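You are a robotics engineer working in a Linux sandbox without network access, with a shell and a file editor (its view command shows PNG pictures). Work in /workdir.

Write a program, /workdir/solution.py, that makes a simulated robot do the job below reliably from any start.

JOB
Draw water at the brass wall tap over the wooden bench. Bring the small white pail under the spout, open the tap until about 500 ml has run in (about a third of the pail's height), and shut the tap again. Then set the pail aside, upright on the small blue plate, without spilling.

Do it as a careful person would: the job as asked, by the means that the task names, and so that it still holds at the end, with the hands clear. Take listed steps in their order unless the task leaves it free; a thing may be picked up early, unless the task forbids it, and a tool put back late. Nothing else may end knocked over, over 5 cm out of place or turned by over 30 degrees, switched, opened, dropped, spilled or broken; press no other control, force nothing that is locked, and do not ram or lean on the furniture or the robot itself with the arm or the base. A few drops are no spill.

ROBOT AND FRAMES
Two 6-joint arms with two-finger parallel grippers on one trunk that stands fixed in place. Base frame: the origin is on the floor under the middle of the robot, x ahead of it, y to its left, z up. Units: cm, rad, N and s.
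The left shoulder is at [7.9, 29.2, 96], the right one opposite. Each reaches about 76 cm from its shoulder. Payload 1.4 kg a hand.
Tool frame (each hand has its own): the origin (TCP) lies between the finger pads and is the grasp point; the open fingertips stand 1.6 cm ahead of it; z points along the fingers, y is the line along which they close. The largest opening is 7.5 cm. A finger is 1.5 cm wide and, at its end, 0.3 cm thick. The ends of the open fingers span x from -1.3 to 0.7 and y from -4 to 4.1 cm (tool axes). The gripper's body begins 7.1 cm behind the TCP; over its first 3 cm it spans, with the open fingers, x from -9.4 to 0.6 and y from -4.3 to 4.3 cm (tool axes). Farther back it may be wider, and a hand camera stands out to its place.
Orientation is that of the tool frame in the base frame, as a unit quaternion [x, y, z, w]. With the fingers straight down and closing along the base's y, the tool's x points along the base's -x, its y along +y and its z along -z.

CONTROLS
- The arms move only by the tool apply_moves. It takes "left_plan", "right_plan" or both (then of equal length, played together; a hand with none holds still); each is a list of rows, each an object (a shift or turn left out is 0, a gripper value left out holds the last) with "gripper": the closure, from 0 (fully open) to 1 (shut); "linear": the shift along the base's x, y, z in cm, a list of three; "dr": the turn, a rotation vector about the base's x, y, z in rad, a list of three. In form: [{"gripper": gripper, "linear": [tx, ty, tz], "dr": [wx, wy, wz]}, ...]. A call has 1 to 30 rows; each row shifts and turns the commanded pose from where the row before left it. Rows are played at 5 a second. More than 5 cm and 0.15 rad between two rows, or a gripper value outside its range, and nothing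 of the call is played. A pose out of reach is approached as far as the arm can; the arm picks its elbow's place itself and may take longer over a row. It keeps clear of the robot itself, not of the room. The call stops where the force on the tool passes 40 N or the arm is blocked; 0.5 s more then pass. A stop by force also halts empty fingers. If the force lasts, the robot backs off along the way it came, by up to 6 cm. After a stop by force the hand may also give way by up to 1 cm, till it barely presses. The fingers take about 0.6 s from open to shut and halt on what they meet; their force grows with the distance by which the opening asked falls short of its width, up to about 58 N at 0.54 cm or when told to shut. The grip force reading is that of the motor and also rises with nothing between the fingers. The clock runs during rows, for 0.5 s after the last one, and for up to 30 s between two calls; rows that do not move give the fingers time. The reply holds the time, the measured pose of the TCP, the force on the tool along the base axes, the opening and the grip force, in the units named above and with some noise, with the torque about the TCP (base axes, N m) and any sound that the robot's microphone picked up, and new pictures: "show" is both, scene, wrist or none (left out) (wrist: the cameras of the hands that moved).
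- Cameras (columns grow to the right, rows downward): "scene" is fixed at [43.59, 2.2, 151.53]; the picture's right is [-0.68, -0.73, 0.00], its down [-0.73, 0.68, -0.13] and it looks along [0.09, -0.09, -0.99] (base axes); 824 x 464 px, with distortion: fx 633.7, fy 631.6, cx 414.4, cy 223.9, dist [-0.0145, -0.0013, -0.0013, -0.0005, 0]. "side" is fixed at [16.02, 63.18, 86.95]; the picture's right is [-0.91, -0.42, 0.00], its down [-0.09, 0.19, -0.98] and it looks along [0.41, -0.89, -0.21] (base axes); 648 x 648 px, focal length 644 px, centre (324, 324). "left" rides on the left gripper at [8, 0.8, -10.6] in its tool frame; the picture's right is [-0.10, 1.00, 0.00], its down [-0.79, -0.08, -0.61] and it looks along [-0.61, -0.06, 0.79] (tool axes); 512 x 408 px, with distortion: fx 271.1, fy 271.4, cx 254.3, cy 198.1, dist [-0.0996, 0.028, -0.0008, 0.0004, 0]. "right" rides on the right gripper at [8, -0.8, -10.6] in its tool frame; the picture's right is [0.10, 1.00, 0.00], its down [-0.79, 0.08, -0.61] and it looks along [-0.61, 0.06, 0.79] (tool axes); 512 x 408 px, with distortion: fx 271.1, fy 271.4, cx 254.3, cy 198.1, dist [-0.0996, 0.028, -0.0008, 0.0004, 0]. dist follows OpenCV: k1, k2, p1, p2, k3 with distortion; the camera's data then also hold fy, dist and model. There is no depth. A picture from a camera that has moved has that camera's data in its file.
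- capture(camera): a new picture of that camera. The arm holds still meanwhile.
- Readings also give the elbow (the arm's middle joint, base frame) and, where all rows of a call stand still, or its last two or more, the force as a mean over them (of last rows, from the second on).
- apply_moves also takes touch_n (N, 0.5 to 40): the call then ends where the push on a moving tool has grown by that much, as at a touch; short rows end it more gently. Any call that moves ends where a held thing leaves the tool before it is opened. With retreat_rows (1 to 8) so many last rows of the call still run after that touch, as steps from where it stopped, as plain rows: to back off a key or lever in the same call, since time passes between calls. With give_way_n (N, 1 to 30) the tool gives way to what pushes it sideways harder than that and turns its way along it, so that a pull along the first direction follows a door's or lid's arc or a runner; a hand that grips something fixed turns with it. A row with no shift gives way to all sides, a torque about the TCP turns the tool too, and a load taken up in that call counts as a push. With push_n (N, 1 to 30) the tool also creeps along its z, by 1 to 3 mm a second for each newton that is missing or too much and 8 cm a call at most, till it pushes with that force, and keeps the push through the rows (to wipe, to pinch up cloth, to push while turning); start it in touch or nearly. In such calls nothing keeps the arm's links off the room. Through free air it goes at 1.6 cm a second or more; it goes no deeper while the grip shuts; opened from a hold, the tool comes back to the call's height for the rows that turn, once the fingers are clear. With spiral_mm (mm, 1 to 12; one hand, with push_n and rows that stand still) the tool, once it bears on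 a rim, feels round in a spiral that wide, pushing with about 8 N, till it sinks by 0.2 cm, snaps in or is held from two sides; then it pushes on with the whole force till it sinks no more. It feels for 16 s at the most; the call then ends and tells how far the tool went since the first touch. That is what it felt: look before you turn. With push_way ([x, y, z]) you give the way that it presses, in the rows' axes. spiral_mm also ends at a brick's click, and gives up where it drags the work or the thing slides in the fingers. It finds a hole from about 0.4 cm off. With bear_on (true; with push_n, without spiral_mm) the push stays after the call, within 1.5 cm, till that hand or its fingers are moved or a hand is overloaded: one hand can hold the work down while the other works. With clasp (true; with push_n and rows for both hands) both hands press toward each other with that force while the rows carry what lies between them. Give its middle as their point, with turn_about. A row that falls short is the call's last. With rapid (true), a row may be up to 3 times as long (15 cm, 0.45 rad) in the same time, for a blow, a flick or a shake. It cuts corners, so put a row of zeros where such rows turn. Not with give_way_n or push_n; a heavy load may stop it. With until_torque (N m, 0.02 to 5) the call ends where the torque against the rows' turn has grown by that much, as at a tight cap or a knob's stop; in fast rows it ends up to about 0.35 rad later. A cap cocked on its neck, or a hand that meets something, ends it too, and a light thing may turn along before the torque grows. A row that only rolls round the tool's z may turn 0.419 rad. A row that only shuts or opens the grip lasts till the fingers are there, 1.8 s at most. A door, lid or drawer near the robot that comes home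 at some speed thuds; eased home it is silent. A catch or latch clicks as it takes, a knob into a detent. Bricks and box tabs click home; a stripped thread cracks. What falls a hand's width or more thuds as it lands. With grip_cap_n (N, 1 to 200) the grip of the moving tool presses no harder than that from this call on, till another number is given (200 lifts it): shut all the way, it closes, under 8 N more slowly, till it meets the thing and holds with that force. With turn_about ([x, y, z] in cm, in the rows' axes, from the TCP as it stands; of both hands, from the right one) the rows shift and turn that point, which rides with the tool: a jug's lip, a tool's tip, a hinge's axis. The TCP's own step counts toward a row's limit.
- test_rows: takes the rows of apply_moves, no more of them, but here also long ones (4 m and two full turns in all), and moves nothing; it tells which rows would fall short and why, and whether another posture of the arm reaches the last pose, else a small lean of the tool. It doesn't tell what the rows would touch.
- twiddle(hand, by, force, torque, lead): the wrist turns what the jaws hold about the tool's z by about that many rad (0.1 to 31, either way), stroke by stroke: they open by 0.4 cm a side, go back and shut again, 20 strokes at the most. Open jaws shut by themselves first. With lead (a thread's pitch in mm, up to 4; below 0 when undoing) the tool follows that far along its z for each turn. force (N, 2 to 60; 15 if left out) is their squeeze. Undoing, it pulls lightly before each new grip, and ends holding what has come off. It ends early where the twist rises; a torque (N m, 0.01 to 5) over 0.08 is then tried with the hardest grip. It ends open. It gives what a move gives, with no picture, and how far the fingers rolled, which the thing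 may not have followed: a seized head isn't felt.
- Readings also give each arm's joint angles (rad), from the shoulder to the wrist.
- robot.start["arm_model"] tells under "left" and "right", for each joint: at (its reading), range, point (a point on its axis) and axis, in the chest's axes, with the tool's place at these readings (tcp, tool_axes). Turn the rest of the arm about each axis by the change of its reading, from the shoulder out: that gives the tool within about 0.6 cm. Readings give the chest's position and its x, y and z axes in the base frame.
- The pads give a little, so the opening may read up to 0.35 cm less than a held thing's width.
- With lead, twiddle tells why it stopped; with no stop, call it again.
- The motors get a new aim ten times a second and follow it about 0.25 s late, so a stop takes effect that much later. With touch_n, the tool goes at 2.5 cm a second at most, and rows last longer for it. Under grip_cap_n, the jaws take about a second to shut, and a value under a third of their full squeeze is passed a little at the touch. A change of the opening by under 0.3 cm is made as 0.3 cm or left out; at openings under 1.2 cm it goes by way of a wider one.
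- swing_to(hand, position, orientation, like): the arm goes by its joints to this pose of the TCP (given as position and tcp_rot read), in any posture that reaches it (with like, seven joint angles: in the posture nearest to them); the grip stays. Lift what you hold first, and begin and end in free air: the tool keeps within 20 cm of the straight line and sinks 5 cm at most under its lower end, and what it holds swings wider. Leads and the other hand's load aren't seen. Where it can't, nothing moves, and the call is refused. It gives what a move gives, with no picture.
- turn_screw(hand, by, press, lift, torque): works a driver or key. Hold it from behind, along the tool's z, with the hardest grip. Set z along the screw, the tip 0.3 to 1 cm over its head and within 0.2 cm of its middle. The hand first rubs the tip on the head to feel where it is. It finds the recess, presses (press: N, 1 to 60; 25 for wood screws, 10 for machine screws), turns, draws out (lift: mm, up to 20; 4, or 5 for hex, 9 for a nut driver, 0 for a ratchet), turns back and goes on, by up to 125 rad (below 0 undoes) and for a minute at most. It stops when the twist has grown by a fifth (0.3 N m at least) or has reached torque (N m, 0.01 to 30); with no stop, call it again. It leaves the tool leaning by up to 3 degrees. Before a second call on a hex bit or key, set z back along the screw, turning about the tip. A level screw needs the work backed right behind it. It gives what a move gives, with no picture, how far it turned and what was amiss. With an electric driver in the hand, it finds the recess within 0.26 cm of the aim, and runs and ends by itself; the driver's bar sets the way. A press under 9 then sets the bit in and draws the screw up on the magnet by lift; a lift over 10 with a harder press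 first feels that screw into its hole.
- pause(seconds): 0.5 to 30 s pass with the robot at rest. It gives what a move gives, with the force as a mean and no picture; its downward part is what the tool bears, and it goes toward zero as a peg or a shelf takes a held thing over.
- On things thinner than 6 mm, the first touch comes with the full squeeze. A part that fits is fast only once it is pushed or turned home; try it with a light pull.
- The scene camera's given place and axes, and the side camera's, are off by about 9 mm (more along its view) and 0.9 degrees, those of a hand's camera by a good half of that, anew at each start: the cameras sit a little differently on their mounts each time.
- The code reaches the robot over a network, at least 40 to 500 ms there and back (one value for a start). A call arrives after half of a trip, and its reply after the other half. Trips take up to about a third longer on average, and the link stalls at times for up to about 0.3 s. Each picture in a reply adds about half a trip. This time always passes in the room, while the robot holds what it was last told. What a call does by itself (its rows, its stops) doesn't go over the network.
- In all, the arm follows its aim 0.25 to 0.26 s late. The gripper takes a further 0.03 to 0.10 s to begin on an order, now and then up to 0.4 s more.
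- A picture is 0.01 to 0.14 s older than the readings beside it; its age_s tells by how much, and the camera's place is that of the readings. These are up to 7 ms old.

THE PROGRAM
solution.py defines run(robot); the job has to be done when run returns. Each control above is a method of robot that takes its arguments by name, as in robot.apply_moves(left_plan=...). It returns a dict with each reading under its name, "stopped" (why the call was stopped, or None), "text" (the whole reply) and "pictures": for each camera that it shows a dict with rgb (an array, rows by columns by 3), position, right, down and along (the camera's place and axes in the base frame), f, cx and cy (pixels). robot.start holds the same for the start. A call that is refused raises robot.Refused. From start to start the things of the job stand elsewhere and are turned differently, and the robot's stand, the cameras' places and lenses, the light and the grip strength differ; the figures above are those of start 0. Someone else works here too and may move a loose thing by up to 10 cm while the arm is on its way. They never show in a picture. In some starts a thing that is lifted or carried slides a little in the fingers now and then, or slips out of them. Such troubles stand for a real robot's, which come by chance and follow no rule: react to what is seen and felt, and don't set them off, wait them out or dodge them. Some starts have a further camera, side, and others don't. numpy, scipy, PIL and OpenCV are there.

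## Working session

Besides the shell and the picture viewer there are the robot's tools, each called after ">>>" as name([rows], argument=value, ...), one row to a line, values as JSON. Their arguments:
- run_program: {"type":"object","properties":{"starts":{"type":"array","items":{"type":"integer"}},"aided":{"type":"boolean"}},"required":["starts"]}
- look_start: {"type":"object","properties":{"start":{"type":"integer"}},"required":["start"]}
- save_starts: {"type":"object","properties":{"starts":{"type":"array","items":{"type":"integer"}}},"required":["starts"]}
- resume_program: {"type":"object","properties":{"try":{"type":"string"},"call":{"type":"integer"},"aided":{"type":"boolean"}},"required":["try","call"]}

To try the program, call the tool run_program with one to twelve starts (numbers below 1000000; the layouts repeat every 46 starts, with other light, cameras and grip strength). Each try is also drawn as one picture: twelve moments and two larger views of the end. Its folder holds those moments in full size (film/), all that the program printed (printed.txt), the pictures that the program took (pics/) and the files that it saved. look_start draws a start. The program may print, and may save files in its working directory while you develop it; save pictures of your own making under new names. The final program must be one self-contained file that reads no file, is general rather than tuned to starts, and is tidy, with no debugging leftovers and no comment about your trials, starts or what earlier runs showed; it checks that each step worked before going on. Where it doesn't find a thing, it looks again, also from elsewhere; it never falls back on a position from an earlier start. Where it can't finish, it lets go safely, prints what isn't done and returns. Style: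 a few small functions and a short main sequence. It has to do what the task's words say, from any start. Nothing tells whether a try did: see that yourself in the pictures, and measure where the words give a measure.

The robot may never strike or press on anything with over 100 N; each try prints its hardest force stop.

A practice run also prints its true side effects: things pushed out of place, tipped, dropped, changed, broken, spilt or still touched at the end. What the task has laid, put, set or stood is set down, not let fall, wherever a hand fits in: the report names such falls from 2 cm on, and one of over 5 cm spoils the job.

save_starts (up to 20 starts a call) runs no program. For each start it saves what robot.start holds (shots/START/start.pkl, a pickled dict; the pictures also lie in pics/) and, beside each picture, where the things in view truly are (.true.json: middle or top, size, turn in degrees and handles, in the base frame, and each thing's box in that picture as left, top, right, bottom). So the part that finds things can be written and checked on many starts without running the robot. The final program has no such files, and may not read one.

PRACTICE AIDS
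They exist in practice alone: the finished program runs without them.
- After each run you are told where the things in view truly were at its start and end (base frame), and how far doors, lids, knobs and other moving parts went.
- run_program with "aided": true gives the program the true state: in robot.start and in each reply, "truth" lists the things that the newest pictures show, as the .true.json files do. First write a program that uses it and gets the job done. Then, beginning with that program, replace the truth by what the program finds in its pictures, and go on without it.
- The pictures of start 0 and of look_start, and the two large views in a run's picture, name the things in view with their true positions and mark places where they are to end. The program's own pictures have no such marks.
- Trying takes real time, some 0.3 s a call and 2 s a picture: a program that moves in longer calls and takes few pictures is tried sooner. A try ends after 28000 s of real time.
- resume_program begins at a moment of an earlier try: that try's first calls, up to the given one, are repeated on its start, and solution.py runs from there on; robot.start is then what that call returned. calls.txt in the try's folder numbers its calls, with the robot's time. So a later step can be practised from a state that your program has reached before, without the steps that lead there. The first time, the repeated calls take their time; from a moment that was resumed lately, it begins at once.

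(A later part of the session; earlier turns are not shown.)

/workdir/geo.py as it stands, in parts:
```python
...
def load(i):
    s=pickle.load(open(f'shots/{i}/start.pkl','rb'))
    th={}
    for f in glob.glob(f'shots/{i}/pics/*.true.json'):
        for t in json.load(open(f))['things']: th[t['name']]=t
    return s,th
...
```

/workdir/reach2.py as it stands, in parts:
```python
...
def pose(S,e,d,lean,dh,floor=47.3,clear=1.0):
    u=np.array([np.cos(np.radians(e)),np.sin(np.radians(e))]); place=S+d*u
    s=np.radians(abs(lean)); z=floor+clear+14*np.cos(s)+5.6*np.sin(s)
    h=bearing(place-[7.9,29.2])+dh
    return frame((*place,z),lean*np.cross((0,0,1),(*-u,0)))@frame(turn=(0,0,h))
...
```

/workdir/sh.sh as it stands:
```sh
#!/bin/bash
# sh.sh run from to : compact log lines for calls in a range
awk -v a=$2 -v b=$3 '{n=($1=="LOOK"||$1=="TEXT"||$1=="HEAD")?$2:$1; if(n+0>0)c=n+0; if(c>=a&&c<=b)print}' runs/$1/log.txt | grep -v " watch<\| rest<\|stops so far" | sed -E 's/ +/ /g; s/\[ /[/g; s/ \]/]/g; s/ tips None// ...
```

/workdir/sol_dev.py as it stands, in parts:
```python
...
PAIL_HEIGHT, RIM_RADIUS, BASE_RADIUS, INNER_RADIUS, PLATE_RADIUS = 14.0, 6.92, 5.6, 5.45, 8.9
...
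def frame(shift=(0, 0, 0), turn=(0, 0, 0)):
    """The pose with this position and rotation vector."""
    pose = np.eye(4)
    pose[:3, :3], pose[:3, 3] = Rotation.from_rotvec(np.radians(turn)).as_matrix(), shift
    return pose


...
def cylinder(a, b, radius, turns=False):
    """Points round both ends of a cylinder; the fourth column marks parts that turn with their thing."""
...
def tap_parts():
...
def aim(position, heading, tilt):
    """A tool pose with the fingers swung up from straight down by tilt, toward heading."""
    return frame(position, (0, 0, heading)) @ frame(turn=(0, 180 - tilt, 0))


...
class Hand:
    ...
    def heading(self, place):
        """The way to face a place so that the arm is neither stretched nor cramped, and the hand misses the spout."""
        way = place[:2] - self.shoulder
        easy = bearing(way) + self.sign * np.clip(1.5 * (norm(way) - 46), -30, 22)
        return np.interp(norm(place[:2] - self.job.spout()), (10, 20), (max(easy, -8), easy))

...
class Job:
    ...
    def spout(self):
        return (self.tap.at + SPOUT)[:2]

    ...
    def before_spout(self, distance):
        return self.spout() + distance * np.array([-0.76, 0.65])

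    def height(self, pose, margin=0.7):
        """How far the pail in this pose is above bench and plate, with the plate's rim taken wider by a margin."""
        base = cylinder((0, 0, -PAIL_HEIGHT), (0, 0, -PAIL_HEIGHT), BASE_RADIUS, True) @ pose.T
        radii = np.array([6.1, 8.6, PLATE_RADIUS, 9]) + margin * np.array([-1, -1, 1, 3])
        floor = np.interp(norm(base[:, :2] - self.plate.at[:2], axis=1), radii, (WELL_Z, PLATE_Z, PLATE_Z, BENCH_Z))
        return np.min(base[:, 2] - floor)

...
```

```bash
cd /workdir && cat > plan3.py <<'E'
import pickle,sys,numpy as np,kin
import sol_dev; from sol_dev import *
np.set_printoptions(precision=1,suppress=True,linewidth=200)
st=pickle.load(open('shots/0/start.pkl','rb')); M=st['arm_model']
class R: start=st
L={l[0]:l for l in pickle.load(open('L.pkl','rb'))}
def pinch(t=58): return frame((1.7, 6.3, -2.4), (-5.7, 0, 0)) @ aim((0,0,0), 0, t)
def stretch(pose):
    W=pose@(-4.36,0,-16.65,1); way=W[:2]-(6,30); u=way/norm(way); z=np.array([pose[:2,2]@u,pose[2,2]]); z/=norm(z)
    return norm(np.array([norm(way)-2,W[2]-96])-7.4*z)
g=np.array([(x,y,z,1) for x in np.linspace(-9.4,0.6,11) for y in np.linspace(-4.3,4.3,9) for z in (-7.1,-8.5,-10.1)]+[(x*(-z+1.6)/8.7,y,z,1) for x in np.linspace(-9.4,0.6,6) for y in (-1.5,1.5) for z in np.linspace(-7,1.6,8)])
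from scipy.spatial import cKDTree
tt=cKDTree(np.vstack(tap_parts())[:,:3]); RIM=cylinder((0,0,0),(0,0,0),RIM_RADIUS,True)
if __name__=='__main__':
  for n in map(int,sys.argv[1:]):
    _,pail,plate,tap=L[n]
    j=Job(R); j.tap.state[:2]=tap; j.plate.state[:2]=plate; h=j.left
    def sp(p):
        r=(RIM@p.T)[:,:3]; return np.hypot(norm(r[:,:2]-j.spout(),axis=1),np.maximum(62.25-r[:,2],0)).min()-1.25
    print('layout',n,'heading',h.heading(j.before_spout(5.5)))
    for phi in (110,125,140,155,170):
        d=np.array([np.cos(np.radians(phi)),np.sin(np.radians(phi))])
        for lean in (15,20,25):
            o='phi %d lean %d: '%(phi,lean)
            room=[]
            for yaw in (-30,-20,-10,0,10):
                S=[];C=[];room=[]
                for gap in (7.7,7,6.5,6,5.5):
                    place=j.spout()+gap*d
                    p=frame((*place,0),lean*np.cross((0,0,1),(*-d,0)))@frame(turn=(0,0,yaw))
                    p=frame((0,0,0.5-j.height(p,0.7)))@p
                    S.append(stretch(p@pinch())); C.append(tt.query((g@(p@pinch()).T)[:,:3]-j.tap.at)[0].min()); room.append(sp(p)+0.5)
                o+=' y%d %.1f/%.1f'%(yaw,51.6-max(S),min(C))
            print(o,' room %.1f'%min(room))
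E
python plan3.py 41 4
```

```text
layout 41 heading -8.0
phi 110 lean 15:  y-30 1.8/4.1 y-20 3.3/4.5 y-10 4.4/5.0 y0 5.0/5.5 y10 5.1/6.0  room 0.6
phi 110 lean 20:  y-30 1.2/3.4 y-20 2.7/3.9 y-10 3.9/4.4 y0 4.5/4.9 y10 4.5/5.2  room 1.0
phi 110 lean 25:  y-30 0.4/2.8 y-20 2.0/3.4 y-10 3.1/3.9 y0 3.7/4.1 y10 3.8/4.4  room 1.6
phi 125 lean 15:  y-30 2.0/4.6 y-20 3.6/5.1 y-10 4.7/5.5 y0 5.3/5.9 y10 5.4/6.2  room 0.6
phi 125 lean 20:  y-30 1.2/3.8 y-20 2.8/4.3 y-10 3.9/4.7 y0 4.5/5.0 y10 4.5/5.3  room 1.0
phi 125 lean 25:  y-30 0.1/3.3 y-20 1.7/3.8 y-10 2.8/4.0 y0 3.4/4.2 y10 3.4/4.5  room 1.6
phi 140 lean 15:  y-30 2.1/4.5 y-20 3.6/5.0 y-10 4.8/5.3 y0 5.4/5.7 y10 5.4/5.9  room 0.6
phi 140 lean 20:  y-30 1.1/4.0 y-20 2.7/4.4 y-10 3.8/4.7 y0 4.4/5.0 y10 4.4/5.3  room 1.0
phi 140 lean 25:  y-30 -0.2/3.3 y-20 1.4/3.7 y-10 2.5/4.1 y0 3.1/4.3 y10 3.0/4.5  room 1.7
phi 155 lean 15:  y-30 2.2/4.2 y-20 3.8/4.7 y-10 4.8/5.1 y0 5.4/5.5 y10 5.4/5.8  room 0.6
phi 155 lean 20:  y-30 1.1/3.6 y-20 2.6/4.2 y-10 3.7/4.6 y0 4.3/4.9 y10 4.2/5.2  room 1.0
phi 155 lean 25:  y-30 -0.3/2.9 y-20 1.3/3.4 y-10 2.3/3.9 y0 2.8/4.3 y10 2.7/4.6  room 1.6
phi 170 lean 15:  y-30 2.1/3.3 y-20 3.6/4.1 y-10 4.7/4.6 y0 5.2/5.0 y10 5.2/5.4  room 0.6
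phi 170 lean 20:  y-30 1.0/3.2 y-20 2.5/3.6 y-10 3.6/4.1 y0 4.1/4.5 y10 4.0/4.9  room 1.0
phi 170 lean 25:  y-30 -0.2/2.6 y-20 1.2/3.1 y-10 2.3/3.5 y0 2.8/3.9 y10 2.6/4.3  room 1.6
layout 4 heading -8.0
phi 110 lean 15:  y-30 1.7/4.2 y-20 3.2/4.7 y-10 4.3/5.1 y0 4.9/5.6 y10 5.0/6.1  room 1.3
phi 110 lean 20:  y-30 0.9/3.9 y-20 2.5/4.3 y-10 3.6/4.7 y0 4.2/5.1 y10 4.2/5.3  room 2.1
phi 110 lean 25:  y-30 0.0/3.0 y-20 1.6/3.5 y-10 2.7/3.8 y0 3.3/4.2 y10 3.3/4.4  room 3.0
phi 125 lean 15:  y-30 1.7/4.5 y-20 3.3/5.0 y-10 4.4/5.4 y0 5.0/5.6 y10 5.1/5.9  room 1.9
phi 125 lean 20:  y-30 0.7/3.6 y-20 2.3/4.1 y-10 3.4/4.5 y0 4.0/4.8 y10 4.0/5.0  room 2.5
phi 125 lean 25:  y-30 -0.3/2.8 y-20 1.3/3.3 y-10 2.4/3.7 y0 3.0/4.0 y10 3.0/4.2  room 3.1
phi 140 lean 15:  y-30 2.1/4.4 y-20 3.6/4.9 y-10 4.7/5.3 y0 5.3/5.6 y10 5.3/5.9  room 1.4
phi 140 lean 20:  y-30 0.8/3.5 y-20 2.4/4.0 y-10 3.5/4.4 y0 4.1/4.7 y10 4.0/5.0  room 2.3
phi 140 lean 25:  y-30 -0.6/2.6 y-20 1.0/3.1 y-10 2.1/3.5 y0 2.6/3.8 y10 2.6/4.1  room 3.1
phi 155 lean 15:  y-30 2.3/4.3 y-20 3.8/4.7 y-10 4.9/5.1 y0 5.4/5.5 y10 5.4/5.8  room 0.7
phi 155 lean 20:  y-30 1.0/3.5 y-20 2.6/4.1 y-10 3.6/4.5 y0 4.2/4.8 y10 4.1/5.2  room 1.3
phi 155 lean 25:  y-30 -0.4/2.7 y-20 1.1/3.2 y-10 2.2/3.7 y0 2.7/4.1 y10 2.6/4.4  room 2.0
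phi 170 lean 15:  y-30 2.2/3.2 y-20 3.7/4.1 y-10 4.7/4.7 y0 5.3/5.1 y10 5.2/5.5  room 0.6
phi 170 lean 20:  y-30 1.0/3.2 y-20 2.5/3.7 y-10 3.6/4.1 y0 4.1/4.5 y10 4.0/4.9  room 1.1
phi 170 lean 25:  y-30 -0.3/2.5 y-20 1.2/3.1 y-10 2.3/3.5 y0 2.8/3.9 y10 2.6/4.2  room 1.7
```

```bash
cd /workdir && ./sh.sh 043_start3 250 340 215 | grep -v "^ *[0-9]* r " 
```

```text
LOOK 250 right t478.3 hold<carry<fill<work {'tap': 0.88, 'plate': 0.0, 'pail': 0.71} fix [-0.48 -1.83 1.06] [-1.92 -1.22 -0.81]
 head -0.0 (true -0.0) pail [63.44 0.9 53.57] lean 19.9 true [63.2, 0.7, 53.5] 19
TROUBLE 478.3 the pail did not get to its place
 251 l t480.8 hold<carry to [63.78 7.45 58.36] err [-0.28 0.23 -0.89] [-0.5 -0.7 -0.3] F [6.6, -2.3, -8.9] w 0.41 el 1.087 ht -17/58 lag [1.3 -0.7 2. -1.4 -2. -0.] 
 252 l t482.2 hold<carry to [63.78 7.45 58.36] err [-0.5 0.39 -0.89] [0.6 1.1 0.1] F [3.3, -1.1, -7.6] w 0.41 el 1.087 ht -16/56 lag [1.8 -1.1 2.9 -2. -3. -0.1] 
 253 l t483.7 hold<carry to [63.78 7.45 58.36] err [-0.59 0.34 -0.85] [0.9 1.7 0.1] F [6.4, -1.7, -10.9] w 0.41 el 1.089 ht -16/56 lag [2.4 -1.4 3.7 -2.9 -4.8 -0.2] 
 254 l t485.2 hold<carry to [63.4 7.6 58.38] err [-0.86 0.37 -0.95] [1.3 1.5 -0.4] F [-1.6, 0.4, -6.6] w 0.41 el 1.087 ht -14/52 lag [3.2 -1.8 4.7 -4. -6.3 0.2] 
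 255 l t487.6 hold<carry to [63.4 7.6 58.38] err [-0.18 0.17 -0.34] [0.6 0.8 0.1] F [-2.9, 1.2, -1.5] w 0.41 el 1.063 ht -14/53 lag [3. -1.7 4.4 -4. -6.3 0.] slack 0.8
 256 l t490.2 hold<carry to [63.02 7.74 58.35] err [-0.11 -0.07 -0.07] [0. -0.4 -0.1] F [-2.3, 0.5, -6.0] w 0.41 el 1.045 ht -12/50 lag [3.5 -1.9 5.1 -4.4 -6.8 0.2] slack 0.0
 257 l t492.1 hold<carry to [62.65 7.85 58.28] err [0.08 0.03 0.24] [0.1 -0.4 -0.2] F [-7.5, 4.4, -0.3] w 0.41 el 0.986 ht -9/47 lag [3.4 -1.9 4.8 -4.3 -6.6 0.4] 
 258 l t494.0 hold<carry to [62.29 7.95 58.37] err [0.47 -0.12 0.83] [-0.1 -1. 0.3] F [-2.4, 0.7, -4.0] w 0.41 el 0.908 ht -5/44 lag [3. -1.8 4. -3.9 -5.7 0.1] 
 259 l t495.6 hold<carry to [62.29 7.95 58.37] err [0.35 -0.2 0.79] [-0.1 -0.5 0.2] F [-10.9, 5.1, 2.9] w 0.41 el 0.899 ht -5/43 lag [2.6 -1.6 3.2 -3.8 -5.1 -0.] 
 260 l t497.1 hold<carry to [62.29 7.95 58.37] err [0.41 -0.19 0.85] [-0.3 -0.4 0.1] F [-3.7, 2.0, -1.2] w 0.41 el 0.897 ht -5/43 lag [2.2 -1.4 2.4 -3.5 -4.7 -0.1] 
LOOK 261 right t498.3 hold<carry<fill<work {'tap': 0.86, 'plate': 0.0, 'pail': 0.7} fix [-0.56 -1.86 1.15] [-1.92 -1.22 -0.82]
 head -0.0 (true -0.0) pail [61.88 2.56 53.92] lean 1.0 true [61.5, 2.0, 54.2] 1
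 262 l t500.6 hold<fill to [63.07 7.55 59.12] err [0.12 -0.28 0.03] [-0.3 -0. 0.1] F [0.7, -1.3, -1.9] w 0.41 el 0.939 ht -9/46 lag [2.1 -1.1 2.3 -3.4 -4.5 -0.2] 
 263 l t502.3 hold<fill to [63.44 7.32 59.03] err [-0.12 0. -0.19] [-0. 0.6 0.1] F [-1.8, -0.2, -1.3] w 0.41 el 0.988 ht -13/49 lag [2.2 -1.1 2.5 -3.5 -5. -0.3] 
 264 l t504.3 hold<fill to [63.82 7.06 58.98] err [0.05 -0.01 -0.12] [-0.1 0.2 -0.] F [3.5, -2.6, -4.5] w 0.41 el 1.011 ht -17/52 lag [2.1 -1.1 2.6 -3.6 -5.1 -0.3] 
 265 l t506.1 hold<fill to [64.2 6.78 58.95] err [-0.01 0.09 -0.36] [-0.1 0.1 0.6] F [-0.5, -0.6, -1.3] w 0.41 el 1.023 ht -19/56 lag [2.1 -1.2 3. -3.7 -5.1 -0.8] 
LOOK 266 right t507.2 hold<fill<work {'tap': 0.84, 'plate': 0.0, 'pail': 0.72} fix [-0.56 -1.9 1.16] [-1.91 -1.22 -0.82]
 head -0.0 (true -0.0) pail [62.88 0.48 54.72] lean 14.6 true [62.8, 0.4, 54.5] 13
LOOK 269 right t513.7 grasp_tap<work_tap<fill<work {'tap': 0.71} fix [-0.49 -2.34 0.73] [-2.28 -2.45 -1.87] tips [-0.34 -0.49 -0.84]
 head -0.0 (true -0.0) 
LOOK 271 right t516.6 grasp_tap<work_tap<fill<work {'tap': 0.65} fix [-0.68 -2.29 0.92] [-1.97 -1.01 -0.5] tips [-0.35 -0.47 -0.83]
 head -0.0 (true -0.0) 
 HEAD 275 524.1 30.3
LOOK 285 right t544.8 check_shut<fill<work {'tap': 0.88, 'plate': 0.0, 'pail': 0.72} fix [-0.65 -1.77 1.28] [-1.9 -1.17 -0.83]
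 head -4.0 (true -0.0) pail [61.79 1.26 53.23] lean 12.3 true [61.7, 1.2, 53.0] 11
LEVEL head -4.0
 286 l t547.1 hold<fill to [63.08 7.63 58.09] err [-0.18 0.08 -0.71] [-0.5 -0.9 -0.8] F [5.7, -1.9, -10.1] w 0.41 el 1.045 ht -17/52 lag [3.2 -1.9 5. -4.3 -6. 0.1] 
 287 l t549.5 hold<fill to [63.08 7.63 58.09] err [-0.63 0.43 -0.84] [0.7 1.5 0.1] F [2.8, -0.5, -8.3] w 0.41 el 1.044 ht -15/49 lag [3.7 -2.2 5.5 -4.7 -7.3 -0.1] slack 0.4
 288 l t551.9 hold<fill to [63.08 7.63 58.09] err [-0.71 0.43 -0.84] [1.1 1.8 0.4] F [6.0, -2.3, -9.3] w 0.41 el 1.042 ht -15/49 lag [3.5 -2.1 5.1 -4.8 -7.2 -0.4] slack 2.0
 289 l t554.4 hold<fill to [62.89 7.8 58.11] err [-0.67 0.35 -0.91] [0.7 1. -0.8] F [2.8, -1.6, -6.7] w 0.41 el 1.014 ht -13/47 lag [3.8 -2.2 5.4 -5.3 -7.8 -0.] slack 2.7
 290 l t557.3 hold<fill to [62.89 7.8 58.11] err [-0.09 -0.01 -0.13] [0.8 0.6 0.] F [11.2, -3.4, -15.3] w 0.41 el 0.984 ht -12/47 lag [3.9 -2.2 5.6 -5.6 -8.2 -0.1] slack 2.7
 291 l t560.0 hold<fill to [62.69 7.96 58.12] err [-0.19 0.03 -0.21] [0.2 -0.2 -0.2] F [1.3, -0.4, -6.2] w 0.41 el 0.962 ht -9/45 lag [4.1 -2.3 5.8 -5.4 -8. 0.3] slack 2.7
 292 l t563.0 hold<fill to [62.51 8.09 58.3] err [0.09 0.12 0.19] [-0.2 -0.6 -0.2] F [-2.3, 0.3, -4.7] w 0.41 el 0.908 ht -5/43 lag [4. -2.4 5.5 -5.5 -8.4 -0.1] slack 2.7
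LOOK 293 right t564.1 hold<fill<work {'tap': 0.83, 'plate': 0.0, 'pail': 0.69} fix [-0.52 -1.74 1.1] [-1.9 -1.18 -0.84]
 head -0.0 (true -0.0) pail [61.69 3.18 52.86] lean 2.4 true [61.2, 2.5, 53.3] 2
LOOK 294 right t566.0 measure<fill<work {'tap': 0.86, 'plate': 0.0, 'pail': 0.64} fix [-0.56 -1.76 1.2] [-1.91 -1.19 -0.83]
 head -0.0 (true -0.0) pail [61.69 3.17 52.92] lean 2.5 true [61.2, 2.5, 53.3] 2
LEVEL 21.9 s, timed 509, gauge 506 (0.076) True
 295 l t569.5 hold<carry to [61.75 8.73 57.32] err [-0.16 -0.15 0.15] [0.6 0. 0.8] F [-2.1, 0.4, -5.8] w 0.41 el 0.963 ht -7/42 lag [4.1 -2.1 5.4 -5.6 -7.9 -0.1] slack 2.7
LOOK 296 right t570.6 hold<carry<serve<work {'tap': 0.81, 'plate': 0.0, 'pail': 0.71} fix [-0.27 -1.65 0.99] [-1.88 -1.17 -0.82]
 head -0.0 (true -0.0) pail [60.73 3.16 52.1] lean 1.0 true [60.1, 2.7, 52.5] 1
 297 l t574.3 hold<carry to [61.32 8.95 58.27] err [0.4 -0.22 0.33] [-1.4 -1.3 0.] F [5.6, -2.6, -10.8] w 0.41 el 0.942 ht -5/41 lag [3.8 -2.1 5. -4.8 -7.4 0.2] slack 2.7
 298 l t576.8 hold<carry to [61.32 8.95 58.27] err [0.25 -0.1 0.59] [0.1 0.1 -0.2] F [5.8, -1.7, -9.6] w 0.41 el 0.913 ht -4/39 lag [3.4 -1.9 4.5 -4.4 -6.9 0.2] slack 2.7
 299 l t579.3 hold<carry to [61.32 8.95 58.27] err [0.05 0.07 0.23] [0.1 -0.1 -0.1] F [-5.8, 2.0, -2.1] w 0.41 el 0.932 ht -4/39 lag [3.7 -2.1 4.7 -4.7 -7.1 0.2] slack 2.2
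 300 l t582.0 hold<carry to [61.05 9.26 59.72] err [0.07 -0.03 -0.35] [-0.9 -0.8 0.1] F [4.0, -2.2, -7.5] w 0.41 el 0.906 ht -2/37 lag [3.5 -2. 4.5 -4.3 -6.8 0.1] slack 2.7
 301 l t585.2 hold<carry to [60.81 9.56 60.22] err [0.23 -0.15 0.32] [-1.1 -0.6 0.1] F [-12.2, 5.2, -0.6] w 0.41 el 0.817 ht 2/34 lag [3.3 -1.9 4.2 -3.8 -6.6 -0.] slack 2.6
 302 l t588.1 hold<carry to [60.58 9.84 60.68] err [1.16 -0.49 1.97] [-0.6 -1.3 -0.4] F [3.2, -1.2, -5.9] w 0.41 el 0.599 ht 6/32 lag [2.5 -1.5 3. -2.9 -5. 0.1] slack 1.8
 303 l t590.0 hold<carry to [60.58 9.84 60.68] err [1.06 -0.53 1.54] [-0.8 -1.6 -0.2] F [3.7, -2.4, -5.8] w 0.41 el 0.62 ht 6/33 lag [2.4 -1.6 2.9 -3. -5.1 0.1] 
 304 l t591.8 hold<carry to [60.58 9.84 60.68] err [0.09 -0.13 0.23] [-0.1 -0.6 -0.2] F [0.3, 0.1, -5.2] w 0.41 el 0.672 ht 7/32 lag [2.3 -1.4 2.6 -2.9 -4.5 0.3] 
LOOK 305 right t593.0 hold<carry<serve<work {'tap': 0.9, 'plate': 0.0, 'pail': 0.67} fix [-0.4 -1.7 1.09] [-1.95 -1.21 -0.81]
 head -0.0 (true -0.0) pail [59.08 5.66 54.9] lean 14.2 true [58.3, 4.9, 55.1] 16
 306 l t595.3 hold<carry to [59.68 10.25 60.89] err [-0.11 0.06 -0.28] [0.1 -0. 0.1] F [0.9, 0.3, -5.4] w 0.41 el 0.66 ht 11/29 lag [2.4 -1.5 2.9 -3. -4.6 0.3] 
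 307 l t597.0 hold<carry to [58.72 10.77 60.89] err [0.25 -0.22 0.24] [-0.2 -0.7 -0.] F [-3.1, 2.1, -3.7] w 0.34 el 0.613 ht 13/27 lag [2.2 -1.3 2.7 -2.7 -3.9 0.4] 
LOOK 309 right t599.7 hold<carry<serve<work {'tap': 0.93, 'plate': 0.22, 'pail': 0.73} fix [-0.11 -1.84 0.92] [-1.86 -1.34 -0.74]
 head -0.0 (true -0.0) pail [57.32 6.69 54.59] lean 18.1 true [56.5, 5.7, 55.2] 19
 310 l t602.2 hold<carry to [57.84 11.23 61.81] err [-0.76 0.31 -1.15] [0.9 1.1 0.4] F [12.8, -6.8, -14.0] w 0.34 el 0.965 ht 10/27 lag [3. -1.6 3.9 -3.6 -5.1 0.] 
 311 l t604.5 hold<carry to [57.84 11.23 61.81] err [-0.16 0.07 -0.32] [0.1 0.6 0.3] F [5.8, -2.5, -9.2] w 0.34 el 0.951 ht 9/28 lag [3.1 -1.7 4.2 -3.7 -5.6 -0.3] slack 0.0
 312 l t606.2 hold<carry to [56.73 11.88 61.6] err [-0.11 -0. 0.13] [0.4 0.5 -0.] F [4.2, -2.8, -9.4] w 0.34 el 1.168 ht 4/29 lag [3.2 -1.7 4.1 -4.2 -6.1 -0.2] 
LOOK 313 right t607.5 hold<carry<serve<work {'tap': 0.87, 'plate': 0.17, 'pail': 0.71} fix [0.15 -1.75 0.78] [-1.84 -1.32 -0.75]
 head -0.0 (true -0.0) pail [55.41 7.57 55.55] lean 12.5 true [54.3, 6.5, 56.2] 14
 314 l t610.1 carry<serve to [55.61 11.95 62.08] err [-0.2 0.15 -0.01] [0.1 0.3 0.2] F [5.7, -2.8, -11.1] w 0.34 el 1.381 ht -3/32 lag [3.4 -1.8 4.1 -4.3 -6.3 -0.2] 
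 315 l t612.0 carry<serve to [54.62 11.98 62.45] err [-0.11 0.15 -0.16] [0.6 0.6 0.2] F [3.6, -2.5, -10.6] w 0.34 el 1.525 ht -8/35 lag [3.5 -2. 4.2 -5. -6.8 -0.4] 
 316 l t614.1 carry<serve to [52.47 11.76 62.06] err [0.01 0.13 -0.11] [-0.3 0.7 0.4] F [3.6, -2.6, -9.7] w 0.34 el 1.698 ht -16/38 lag [3.5 -2.1 4.3 -5.4 -7. -0.7] 
 317 l t616.1 carry<serve to [51.39 11.44 62.] err [0.14 0.14 0.16] [-0.5 0.2 0.4] F [2.5, -2.2, -10.0] w 0.34 el 1.751 ht -21/39 lag [3.4 -2.3 4.2 -5.4 -6.7 -1.1] 
 318 l t618.0 carry<serve to [50.29 10.92 62.06] err [0.33 0.15 0.15] [-0.8 0.4 -0.1] F [2.4, -0.9, -11.0] w 0.34 el 1.787 ht -27/39 lag [3.1 -2.4 4. -5.3 -6.5 -1.1] 
 319 l t620.1 carry<serve to [49.24 10.09 61.83] err [0.28 -0.01 0.29] [-0.5 -0.3 0.2] F [3.8, -1.3, -9.4] w 0.34 el 1.819 ht -33/40 lag [2.8 -2.4 3.7 -5.5 -5.5 -1.4] 
 320 l t622.3 carry<serve to [47.8 9.01 61.46] err [0.43 -0.13 0.44] [-0.9 -0.2 0.] F [1.7, 0.0, -6.9] w 0.34 el 1.836 ht -40/40 lag [2.3 -2.3 3.3 -5.2 -4.6 -1.4] 
 321 l t623.8 carry<serve to [47.8 9.01 61.46] err [0.15 -0.18 0.31] [-0.6 -0.2 -0.6] F [2.2, -0.3, -7.7] w 0.34 el 1.843 ht -40/39 lag [2.2 -2.1 3. -4.7 -4.4 -0.8] 
LOOK 323 right t627.6 serve<work {'tap': 0.08, 'plate': 0.74, 'pail': 0.59} fix [0.08 -0.66 0.99] [-1.39 -1.65 -0.78]
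 plate [43.66 5.94] true [43.5, 4.4, 46.2] pail [44.58 6.49 56.93] lean 0.9 true [43.7, 4.5, 57.0] 0
 324 l t629.8 hold<serve to [47.61 8.65 60.8] err [0.18 -0.17 0.79] [-0.1 -0.7 -0.8] F [-0.8, 1.4, -2.0] w 0.34 el 1.843 ht -40/40 lag [2. -1.9 2.2 -4.6 -3.7 -0.1] 
 325 l t631.4 hold<serve to [47.61 8.65 60.8] err [-0.24 -0.02 -0.07] [0.1 0.3 -0.1] F [-2.3, 1.3, -1.8] w 0.34 el 1.838 ht -40/39 lag [2.3 -1.9 2.3 -4.7 -4. 0.1] 
 326 l t632.9 hold<serve to [47.29 8.46 59.84] err [-0.08 0.21 -0.01] [0. 0.5 0.2] F [-1.4, 1.1, -1.9] w 0.34 el 1.82 ht -40/38 lag [2.4 -2.1 2.3 -4.6 -4.5 -0.1] 
 327 l t634.4 hold<serve to [46.98 8.28 58.87] err [0.02 -0.01 -0.02] [0.4 -0.3 -0.1] F [-2.2, 1.0, -2.1] w 0.34 el 1.806 ht -38/39 lag [2.3 -2.1 2.3 -5. -4.3 -0.1] 
LOOK 328 right t635.5 hold<serve<work {'tap': 0.09, 'plate': 0.64, 'pail': 0.73} fix [0.29 -0.34 1.31] [-1.39 -1.69 -0.78]
 plate [43.97 6.41] true [43.5, 4.4, 46.2] pail [43.67 6.03 54.34] lean 1.1 true [42.8, 3.9, 54.0] 1
 329 l t638.9 set_down<serve<work to [47.2 8.61 55.92] err [1.25 -1.12 1.76] [-2.8 -1.9 -0.9] F [-3.4, 3.1, 5.9] w 0.34 el 1.735 ht -38/42 lag [1.1 -1. 0.5 -2.1 -2.4 0.7] 
 330 l t640.8 relax<set_down<serve<w to [48.45 7.49 57.68] err [0. 0.12 0.] [-0. -0. 0.] F [-0.8, 1.6, 0.6] w 0.34 el 1.737 ht -38/42 lag [0. -0.1 0. 0. 0. -0.] 
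 331 l grip 4.5 -> 4.47 0.1
 332 l t645.3 let_go<set_down<serve< to [45.27 10.24 66.03] err [-0.2 -0.02 -0.63] [0.3 0.1 0.5] F [2.4, -2.3, -5.1] w 4.47 el 2.089 ht -38/41 lag [0.2 -0.1 0.6 -0.3 -0.2 -0.5] 
 333 l grip 7.5 -> 7.46 0.0
LOOK 335 right t651.4 measure<inspect<work {'tap': 0.11, 'plate': 0.68, 'pail': 0.71} fix [0.28 -0.25 1.26] [-1.41 -1.69 -0.78]
 plate [44.73 5.15] true [44.2, 3.1, 46.2] pail [45.06 5.04 53.07] lean 2.7 true [44.3, 3.0, 52.7] 0
LEVEL 21.9 s, timed 508, gauge 518 (0.089) True
LEVEL off 0.5 lean 2.7
About 513 ml drawn; the tap is shut; the pail stands on the plate.
```

```bash
cd /workdir && grep -n "TROUBLE" runs/043_start16/log.txt runs/043_start29/log.txt; ./sh.sh 043_start16 135 165 215 | grep -v "^ *[0-9]* r "; echo; ./sh.sh 043_start29 55 85 215 | grep -v "^ *[0-9]* r "
```

```text
runs/043_start16/log.txt:152:TROUBLE 235.4 the left arm stopped: stopped in row 9 (left hand): the arm was blocked; the commanded pose is now the measured one
runs/043_start29/log.txt:82:TROUBLE 143.0 the pail did not get to its place
 TEXT 135 stopped in row 9 (left hand): the arm was blocked; the commanded pose is now the measured one ['stopped in row 9 (left hand): the arm was blocked; the commanded pose is now the measured one']
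 135 l t235.4 hold<fill to [63.77 11.99 60.13] err [-1.63 0.92 -2.52] [3.3 4.1 -0.2] F [2.6, -0.5, -3.0] w 0.88 el 1.312 ht -12/59 lag [1.4 -0.9 1.1 -4.6 -5.1 -1.9] slack 4.9
TROUBLE 235.4 the left arm stopped: stopped in row 9 (left hand): the arm was blocked; the commanded pose is now the measured one
 136 l t238.5 hold<carry to [61.92 13.11 61.52] err [0.16 0.05 0.16] [-1. -1.7 0.1] F [-4.6, 2.1, -3.7] w 0.88 el 1.435 ht -11/57 lag [2.6 -1.5 2.6 -5.5 -7.4 -1.7] slack 2.7
 137 l t240.8 hold<carry to [61.92 13.11 61.52] err [-0.28 0.01 -0.05] [-0.3 0.2 -0.1] F [-1.8, 1.1, -8.4] w 0.88 el 1.436 ht -11/55 lag [3.9 -2. 5.1 -6.6 -9.7 -2.1] slack 0.0
 138 l t243.3 hold<carry to [61.71 13.31 61.74] err [0.06 -0.18 0.4] [-0.9 -0.5 -0.4] F [2.2, -1.0, -9.7] w 0.88 el 1.4 ht -10/51 lag [3.6 -1.7 4.4 -5.7 -8.7 -1.7] slack 0.4
 139 l t244.9 hold<carry to [61.51 13.49 62.03] err [0.12 -0.1 0.34] [-0.4 -0.5 -0.4] F [1.8, -0.8, -9.9] w 0.88 el 1.353 ht -8/48 lag [3.7 -1.8 4.4 -5.6 -8.5 -1.6] 
 140 l t246.6 hold<carry to [61.32 13.66 62.53] err [0.27 -0.04 0.39] [-0.4 -1.2 0.1] F [-1.6, 0.0, -10.6] w 0.88 el 1.306 ht -5/45 lag [3.4 -1.7 4. -5.2 -7.3 -1.8] 
 141 l t248.3 hold<carry to [61.16 13.82 62.94] err [0.62 -0.29 0.96] [-0.6 -1. -0.1] F [-4.0, 2.1, -6.3] w 0.88 el 1.213 ht -3/41 lag [2.8 -1.4 3. -4.7 -6.2 -1.7] 
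 142 l t249.6 hold<carry to [61.16 13.82 62.94] err [0.63 -0.32 0.92] [-0.6 -1.1 -0.3] F [6.1, -1.2, -8.1] w 0.88 el 1.213 ht -3/41 lag [2.2 -1.1 2.1 -4.1 -5. -1.4] 
 143 l t250.9 hold<carry to [61.16 13.82 62.94] err [0.48 -0.29 0.7] [-0.3 -1.2 -0.1] F [-5.6, 2.8, -3.3] w 0.88 el 1.222 ht -3/41 lag [1.7 -0.8 1.4 -3.8 -3.9 -1.3] 
LOOK 144 right t251.8 hold<carry<serve<work {'tap': 0.95, 'plate': 0.1, 'pail': 0.68} fix [-0.45 -1.53 0.59] [-0.39 -0.64 -1.11]
 head 0.0 (true -0.0) pail [59.09 10.29 57.48] lean 17.0 true [58.5, 9.6, 57.8] 19
 145 l t253.8 hold<carry to [60.93 13.68 62.79] err [0.58 -0.12 0.82] [-0.3 -1.9 0.4] F [-2.0, 0.6, -4.7] w 0.88 el 1.21 ht -2/40 lag [1.1 -0.7 0.6 -3.6 -1.9 -1.7] 
 146 l t255.1 hold<carry to [60.93 13.68 62.79] err [0.48 -0.08 0.58] [-0.2 -0.9 0.5] F [-3.9, 0.9, -2.0] w 0.88 el 1.19 ht -2/39 lag [0.6 -0.6 -0. -3.5 -1. -2.1] 
 147 l t256.4 hold<carry to [60.93 13.68 62.79] err [0.37 -0.07 0.34] [-0.4 -0.8 0.2] F [-1.2, -0.2, -2.5] w 0.88 el 1.189 ht -3/39 lag [0.2 -0.6 -0.4 -3.1 -0.2 -2.3] 
 148 l t257.8 hold<carry to [60.2 13.8 61.91] err [-1.75 0.53 -1.38] [1.5 3.6 -0.5] F [-10.7, 3.9, 0.1] w 0.88 el 1.176 ht -1/32 lag [2. -1.1 1. -4.7 -3.7 -1.5] 
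 149 l t259.5 hold<carry to [60.2 13.8 61.91] err [-0.54 0.08 -0.66] [0.3 1.2 -0.8] F [-10.9, 3.8, -1.0] w 0.88 el 1.162 ht -3/34 lag [2.5 -1.2 1.7 -5. -5. -0.9] 
 150 l t260.8 hold<carry to [60.2 13.8 61.91] err [-0.1 -0.07 -0.3] [0.2 0.3 -0.5] F [-3.5, 1.0, -4.7] w 0.88 el 1.154 ht -3/35 lag [2.6 -1.1 2. -5.1 -5.3 -0.5] 
LOOK 151 right t261.8 hold<carry<serve<work {'tap': 0.89, 'plate': 0.0, 'pail': 0.57} fix [-0.16 -1.42 0.39] [-0.39 -0.64 -1.11]
 head 0.0 (true -0.0) pail [57.16 10.68 55.46] lean 22.3 true [56.4, 9.6, 56.2] 23
 152 l t263.6 hold<carry to [59.45 14.26 62.15] err [-0.61 0.11 -1.1] [0.6 1.4 0.2] F [10.4, -4.3, -15.5] w 0.86 el 1.236 ht -2/35 lag [3.2 -1.2 3.1 -5.7 -6.8 -0.7] 
 153 l t264.9 hold<carry to [59.45 14.26 62.15] err [0.22 -0.08 0.04] [-0.3 -0.5 0.2] F [4.9, -1.6, -9.7] w 0.86 el 1.248 ht -4/37 lag [3. -1.1 3. -5.3 -6.3 -1.] 
 154 l t266.1 hold<carry to [58.83 14.78 62.3] err [0.06 0.07 0.22] [-0.1 0.4 0.3] F [8.1, -2.9, -11.4] w 0.86 el 1.328 ht -4/36 lag [2.9 -1.2 2.8 -5.2 -6.7 -1.3] 
LOOK 156 right t268.3 hold<carry<serve<work {'tap': 0.88, 'plate': 0.18, 'pail': 0.63} fix [-0.01 -1.55 0.25] [-0.41 -0.67 -1.13]
 head 0.0 (true -0.0) pail [56.11 11.5 56.25] lean 19.9 true [55.2, 10.5, 57.1] 22
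 157 l t270.3 hold<carry to [58.22 15.57 62.49] err [-0.07 0. -0.13] [0.5 0.3 -0.2] F [5.0, -2.3, -10.7] w 0.86 el 1.459 ht -6/39 lag [3. -1.2 2.9 -5.7 -7. -1.2] 
 158 l t271.8 hold<carry to [57.58 16.26 62.47] err [-0.17 0.01 -0.14] [0.1 0.3 -0.] F [4.8, -1.8, -9.3] w 0.86 el 1.581 ht -8/43 lag [3.2 -1.2 3.1 -5.7 -7.3 -1.2] 
LOOK 159 right t272.7 hold<carry<serve<work {'tap': 0.85, 'plate': 0.18, 'pail': 0.62} fix [-0.05 -1.58 0.29] [-0.38 -0.66 -1.14]
 head 0.0 (true -0.0) pail [55.02 12.5 56.13] lean 12.5 true [54.2, 11.6, 56.8] 15
 160 l t274.9 carry<serve to [56.22 16.19 62.51] err [-0.1 0.02 -0.13] [0.2 0.6 0.1] F [3.9, -2.0, -10.7] w 0.86 el 1.717 ht -11/47 lag [3.3 -1.3 3.2 -6.1 -7.9 -1.4] 
 161 l t276.6 carry<serve to [55.05 16.04 62.71] err [0.1 0.1 -0.09] [0.4 0.6 0.5] F [3.0, -1.8, -8.4] w 0.86 el 1.824 ht -14/51 lag [3.2 -1.4 3.3 -6.5 -8.4 -1.9] 
 162 l t278.1 carry<serve to [53.8 15.69 62.52] err [0.01 0.04 0.05] [-0.6 0.1 0.3] F [2.0, -1.7, -9.1] w 0.86 el 1.892 ht -17/53 lag [3.2 -1.4 3.2 -6.3 -8.2 -2.1] 
 163 l t279.5 carry<serve to [52.45 15.22 62.44] err [0.28 0.09 0.11] [-0.6 0.3 0.1] F [2.6, -1.0, -9.8] w 0.86 el 1.941 ht -21/54 lag [2.9 -1.5 3.1 -6.1 -8.2 -2.3] 
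 164 l t281.4 carry<serve to [51.31 14.39 62.19] err [0.19 -0.07 0.3] [-0.8 -0.3 0.] F [0.5, 0.4, -5.7] w 0.86 el 1.977 ht -27/55 lag [2.7 -1.4 2.8 -6. -7.2 -2.4] 
 165 l t283.1 carry<serve to [49.87 13.42 61.84] err [0.54 0.18 0.53] [-0.7 -0.5 0.6] F [0.8, 0.0, -7.5] w 0.86 el 2.002 ht -31/55 lag [2.2 -1.6 2.3 -6. -6. -3.1] 

 55 l t120.5 hold<carry to [50.27 9.62 62.23] err [-0.22 0.17 -0.05] [0.4 -0.1 -0.] F [-3.0, 3.4, 2.5] w 0.81 el 1.477 ht 14/32 lag [0.1 -0.2 -0.2 -0. 0.1 0.2] 
LOOK 56 right t121.8 hold<carry<fill<work {'tap': 0.78, 'plate': 0.28, 'pail': 0.57} fix [0.43 -0.72 0.41] [-1.91 -2.16 0.39]
 head -0.0 (true 0.0) pail [47.79 6.34 56.99] lean 26.3 true [46.4, 5.3, 57.5] 29
 57 l t124.3 hold<carry to [50.89 8.78 61.87] err [-0.04 -0.02 0.01] [0.3 -0.2 -0.1] F [-4.0, 2.6, 2.4] w 0.81 el 1.323 ht 15/29 lag [0.1 -0.2 -0.2 -0.3 0.4 0.3] 
LOOK 58 right t125.4 hold<carry<fill<work {'tap': 0.8, 'plate': 0.22, 'pail': 0.59} fix [0.11 -0.79 0.59] [-1.94 -2.2 0.4]
 head -0.0 (true 0.0) pail [48.16 4.6 55.84] lean 26.0 true [46.9, 4.0, 57.4] 31
 59 l t127.9 hold<carry to [51.08 8.9 63.34] err [-0.26 0.06 -0.66] [-0.6 1.2 0.8] F [-2.3, 2.7, 0.9] w 0.81 el 1.281 ht 21/30 lag [0.4 -0.3 0.4 0.2 -0.8 -0.5] 
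 60 l t129.4 hold<carry to [51.08 8.9 63.34] err [-0.19 0.14 -0.64] [0.4 0.5 -0.1] F [-2.3, 2.2, -0.9] w 0.81 el 1.292 ht 21/31 lag [0.6 -0.4 1.1 -0.2 -1.3 -0.4] 
 61 l t131.1 hold<carry to [51.08 8.9 63.34] err [-0.24 0.09 -0.15] [0.2 0.3 -0.3] F [-4.3, 3.2, 0.2] w 0.81 el 1.311 ht 21/31 lag [0.8 -0.5 1.2 -0.3 -1.6 -0.1] 
LOOK 62 right t132.2 hold<carry<fill<work {'tap': 0.8, 'plate': 0.29, 'pail': 0.6} fix [0.18 -0.75 0.54] [-1.94 -2.2 0.39]
 head -0.0 (true 0.0) pail [48.1 5.78 57.78] lean 30.3 true [46.9, 4.8, 58.3] 33
 63 l t134.9 hold<carry to [51.1 8.84 61.94] err [0.41 -0.34 1.24] [0.6 -1.4 -0.1] F [-5.7, 2.7, 1.9] w 0.81 el 1.302 ht 16/30 lag [0.4 -0.1 -0.1 -1. -0.2 0.2] 
 64 l t136.5 hold<carry to [51.1 8.84 61.94] err [0.17 -0.21 0.12] [-0.5 -0.4 -0.1] F [-2.6, 0.0, 1.5] w 0.81 el 1.299 ht 14/29 lag [0.2 0.1 -0.2 -0.5 0.2 0.3] 
LOOK 65 right t137.8 hold<carry<fill<work {'tap': 0.79, 'plate': 0.21, 'pail': 0.7} fix [0.14 -0.76 0.58] [-1.93 -2.19 0.38]
 head -0.0 (true 0.0) pail [48.28 4.48 56.2] lean 27.6 true [47.2, 3.8, 57.6] 31
 66 l t140.3 hold<carry to [51.25 8.99 63.15] err [-0.31 0.49 -1.22] [-0.3 1.5 0.5] F [3.1, -1.4, -4.2] w 0.81 el 1.323 ht 19/30 lag [0.5 -0.4 1. -0.2 -1.3 -0.3] 
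 67 l t141.8 hold<carry to [51.25 8.99 63.15] err [-0.11 -0. -0.14] [0.2 0. -0.] F [3.2, -1.8, -3.8] w 0.81 el 1.342 ht 18/32 lag [0.6 -0.4 1.2 -0.4 -1.3 -0.3] 
LOOK 68 right t143.0 hold<carry<fill<work {'tap': 0.77, 'plate': 0.3, 'pail': 0.66} fix [0.15 -0.73 0.52] [-1.95 -2.21 0.39]
 head -0.0 (true 0.0) pail [48.2 5.56 57.8] lean 29.3 true [47.3, 4.7, 58.1] 31
TROUBLE 143.0 the pail did not get to its place
 69 l t145.8 hold<carry to [51.46 8.66 61.76] err [-0.15 -0.21 0.16] [0.7 -0.3 -0.6] F [4.8, -3.2, -5.2] w 0.81 el 1.44 ht 9/34 lag [0.8 -0.2 1. -1.1 -1.1 0.3] 
 70 l t148.0 hold<carry to [51.83 8.28 60.53] err [0.36 -0.06 0.8] [-0.2 -0.4 -0.2] F [0.7, -1.4, -0.2] w 0.81 el 1.515 ht 0/37 lag [0.4 -0.2 0.2 -0.8 -0.7 0.5] 
 71 l t149.6 hold<carry to [51.83 8.28 60.53] err [0.11 -0.03 0.32] [-0.2 -0.1 0.1] F [-4.0, 2.0, 2.8] w 0.81 el 1.515 ht 1/37 lag [0.3 -0.1 -0.1 -0.6 -0.5 0.5] 
LOOK 72 right t150.8 hold<carry<fill<work {'tap': 0.8, 'plate': 0.24, 'pail': 0.71} fix [0.02 -0.8 0.63] [-1.95 -2.2 0.41]
 head -0.0 (true 0.0) pail [49.24 3.48 56.75] lean 16.9 true [48.7, 2.8, 56.7] 19
 73 l t153.8 hold<carry to [52.61 7.99 59.78] err [0.1 -0.13 -0.07] [0.1 -0.1 0.2] F [0.6, -0.9, 1.0] w 0.81 el 1.59 ht -5/44 lag [0.2 0. -0. -0.7 -0.4 0.3] 
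 74 l t156.1 hold<carry to [53.37 7.71 58.77] err [-0.05 0.03 -0.09] [0.1 0.5 0.] F [0.0, -0.3, 0.6] w 0.81 el 1.632 ht -10/50 lag [0.3 0. 0. -0.9 -0.9 0.2] 
LOOK 75 right t157.3 hold<carry<fill<work {'tap': 0.86, 'plate': 0.31, 'pail': 0.68} fix [-0.08 -0.82 0.66] [-1.94 -2.21 0.4]
 head -0.0 (true 0.0) plate [46.45 -1.48] true [46.5, -1.8, 46.2] pail [51.26 1.88 55.21] lean 2.4 true [50.9, 1.5, 55.2] 4
 76 l t160.3 hold<fill to [54.36 7.42 59.22] err [-0.02 -0.01 -0.14] [-0.3 0.1 0.4] F [0.5, -1.4, 1.1] w 0.81 el 1.656 ht -15/58 lag [0.3 0. 0.2 -0.7 -0.9 -0.2] 
 77 l t162.8 hold<fill to [55.41 7.01 59.9] err [-0.32 0.09 -0.41] [0.5 0.5 -0.1] F [-2.2, 0.9, 2.6] w 0.81 el 1.655 ht -20/65 lag [0.7 -0.1 0.6 -1.2 -1.4 -0.1] 
LOOK 78 right t163.9 hold<fill<work {'tap': 0.87, 'plate': 0.33, 'pail': 0.63} fix [-0.03 -0.81 0.62] [-1.95 -2.22 0.41]
 head -0.0 (true 0.0) plate [46.52 -1.45] true [46.5, -1.8, 46.2] pail [52.51 0.42 57.19] lean 13.8 true [52.6, 0.7, 56.3] 12
LOOK 81 right t170.9 grasp_tap<work_tap<fill<work {'tap': 0.72} fix [0.35 -1.52 0.54] [-3.94 -2.62 -0.99] tips [0.32 -0.09 -0.07]
 head -0.0 (true 0.0) 
LOOK 83 right t174.2 grasp_tap<work_tap<fill<work {'tap': 0.6} fix [0.25 -1.43 0.61] [-4.18 -2.34 -0.43] tips [0.33 -0.07 -0.08]
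 head -0.0 (true 0.0) 
```

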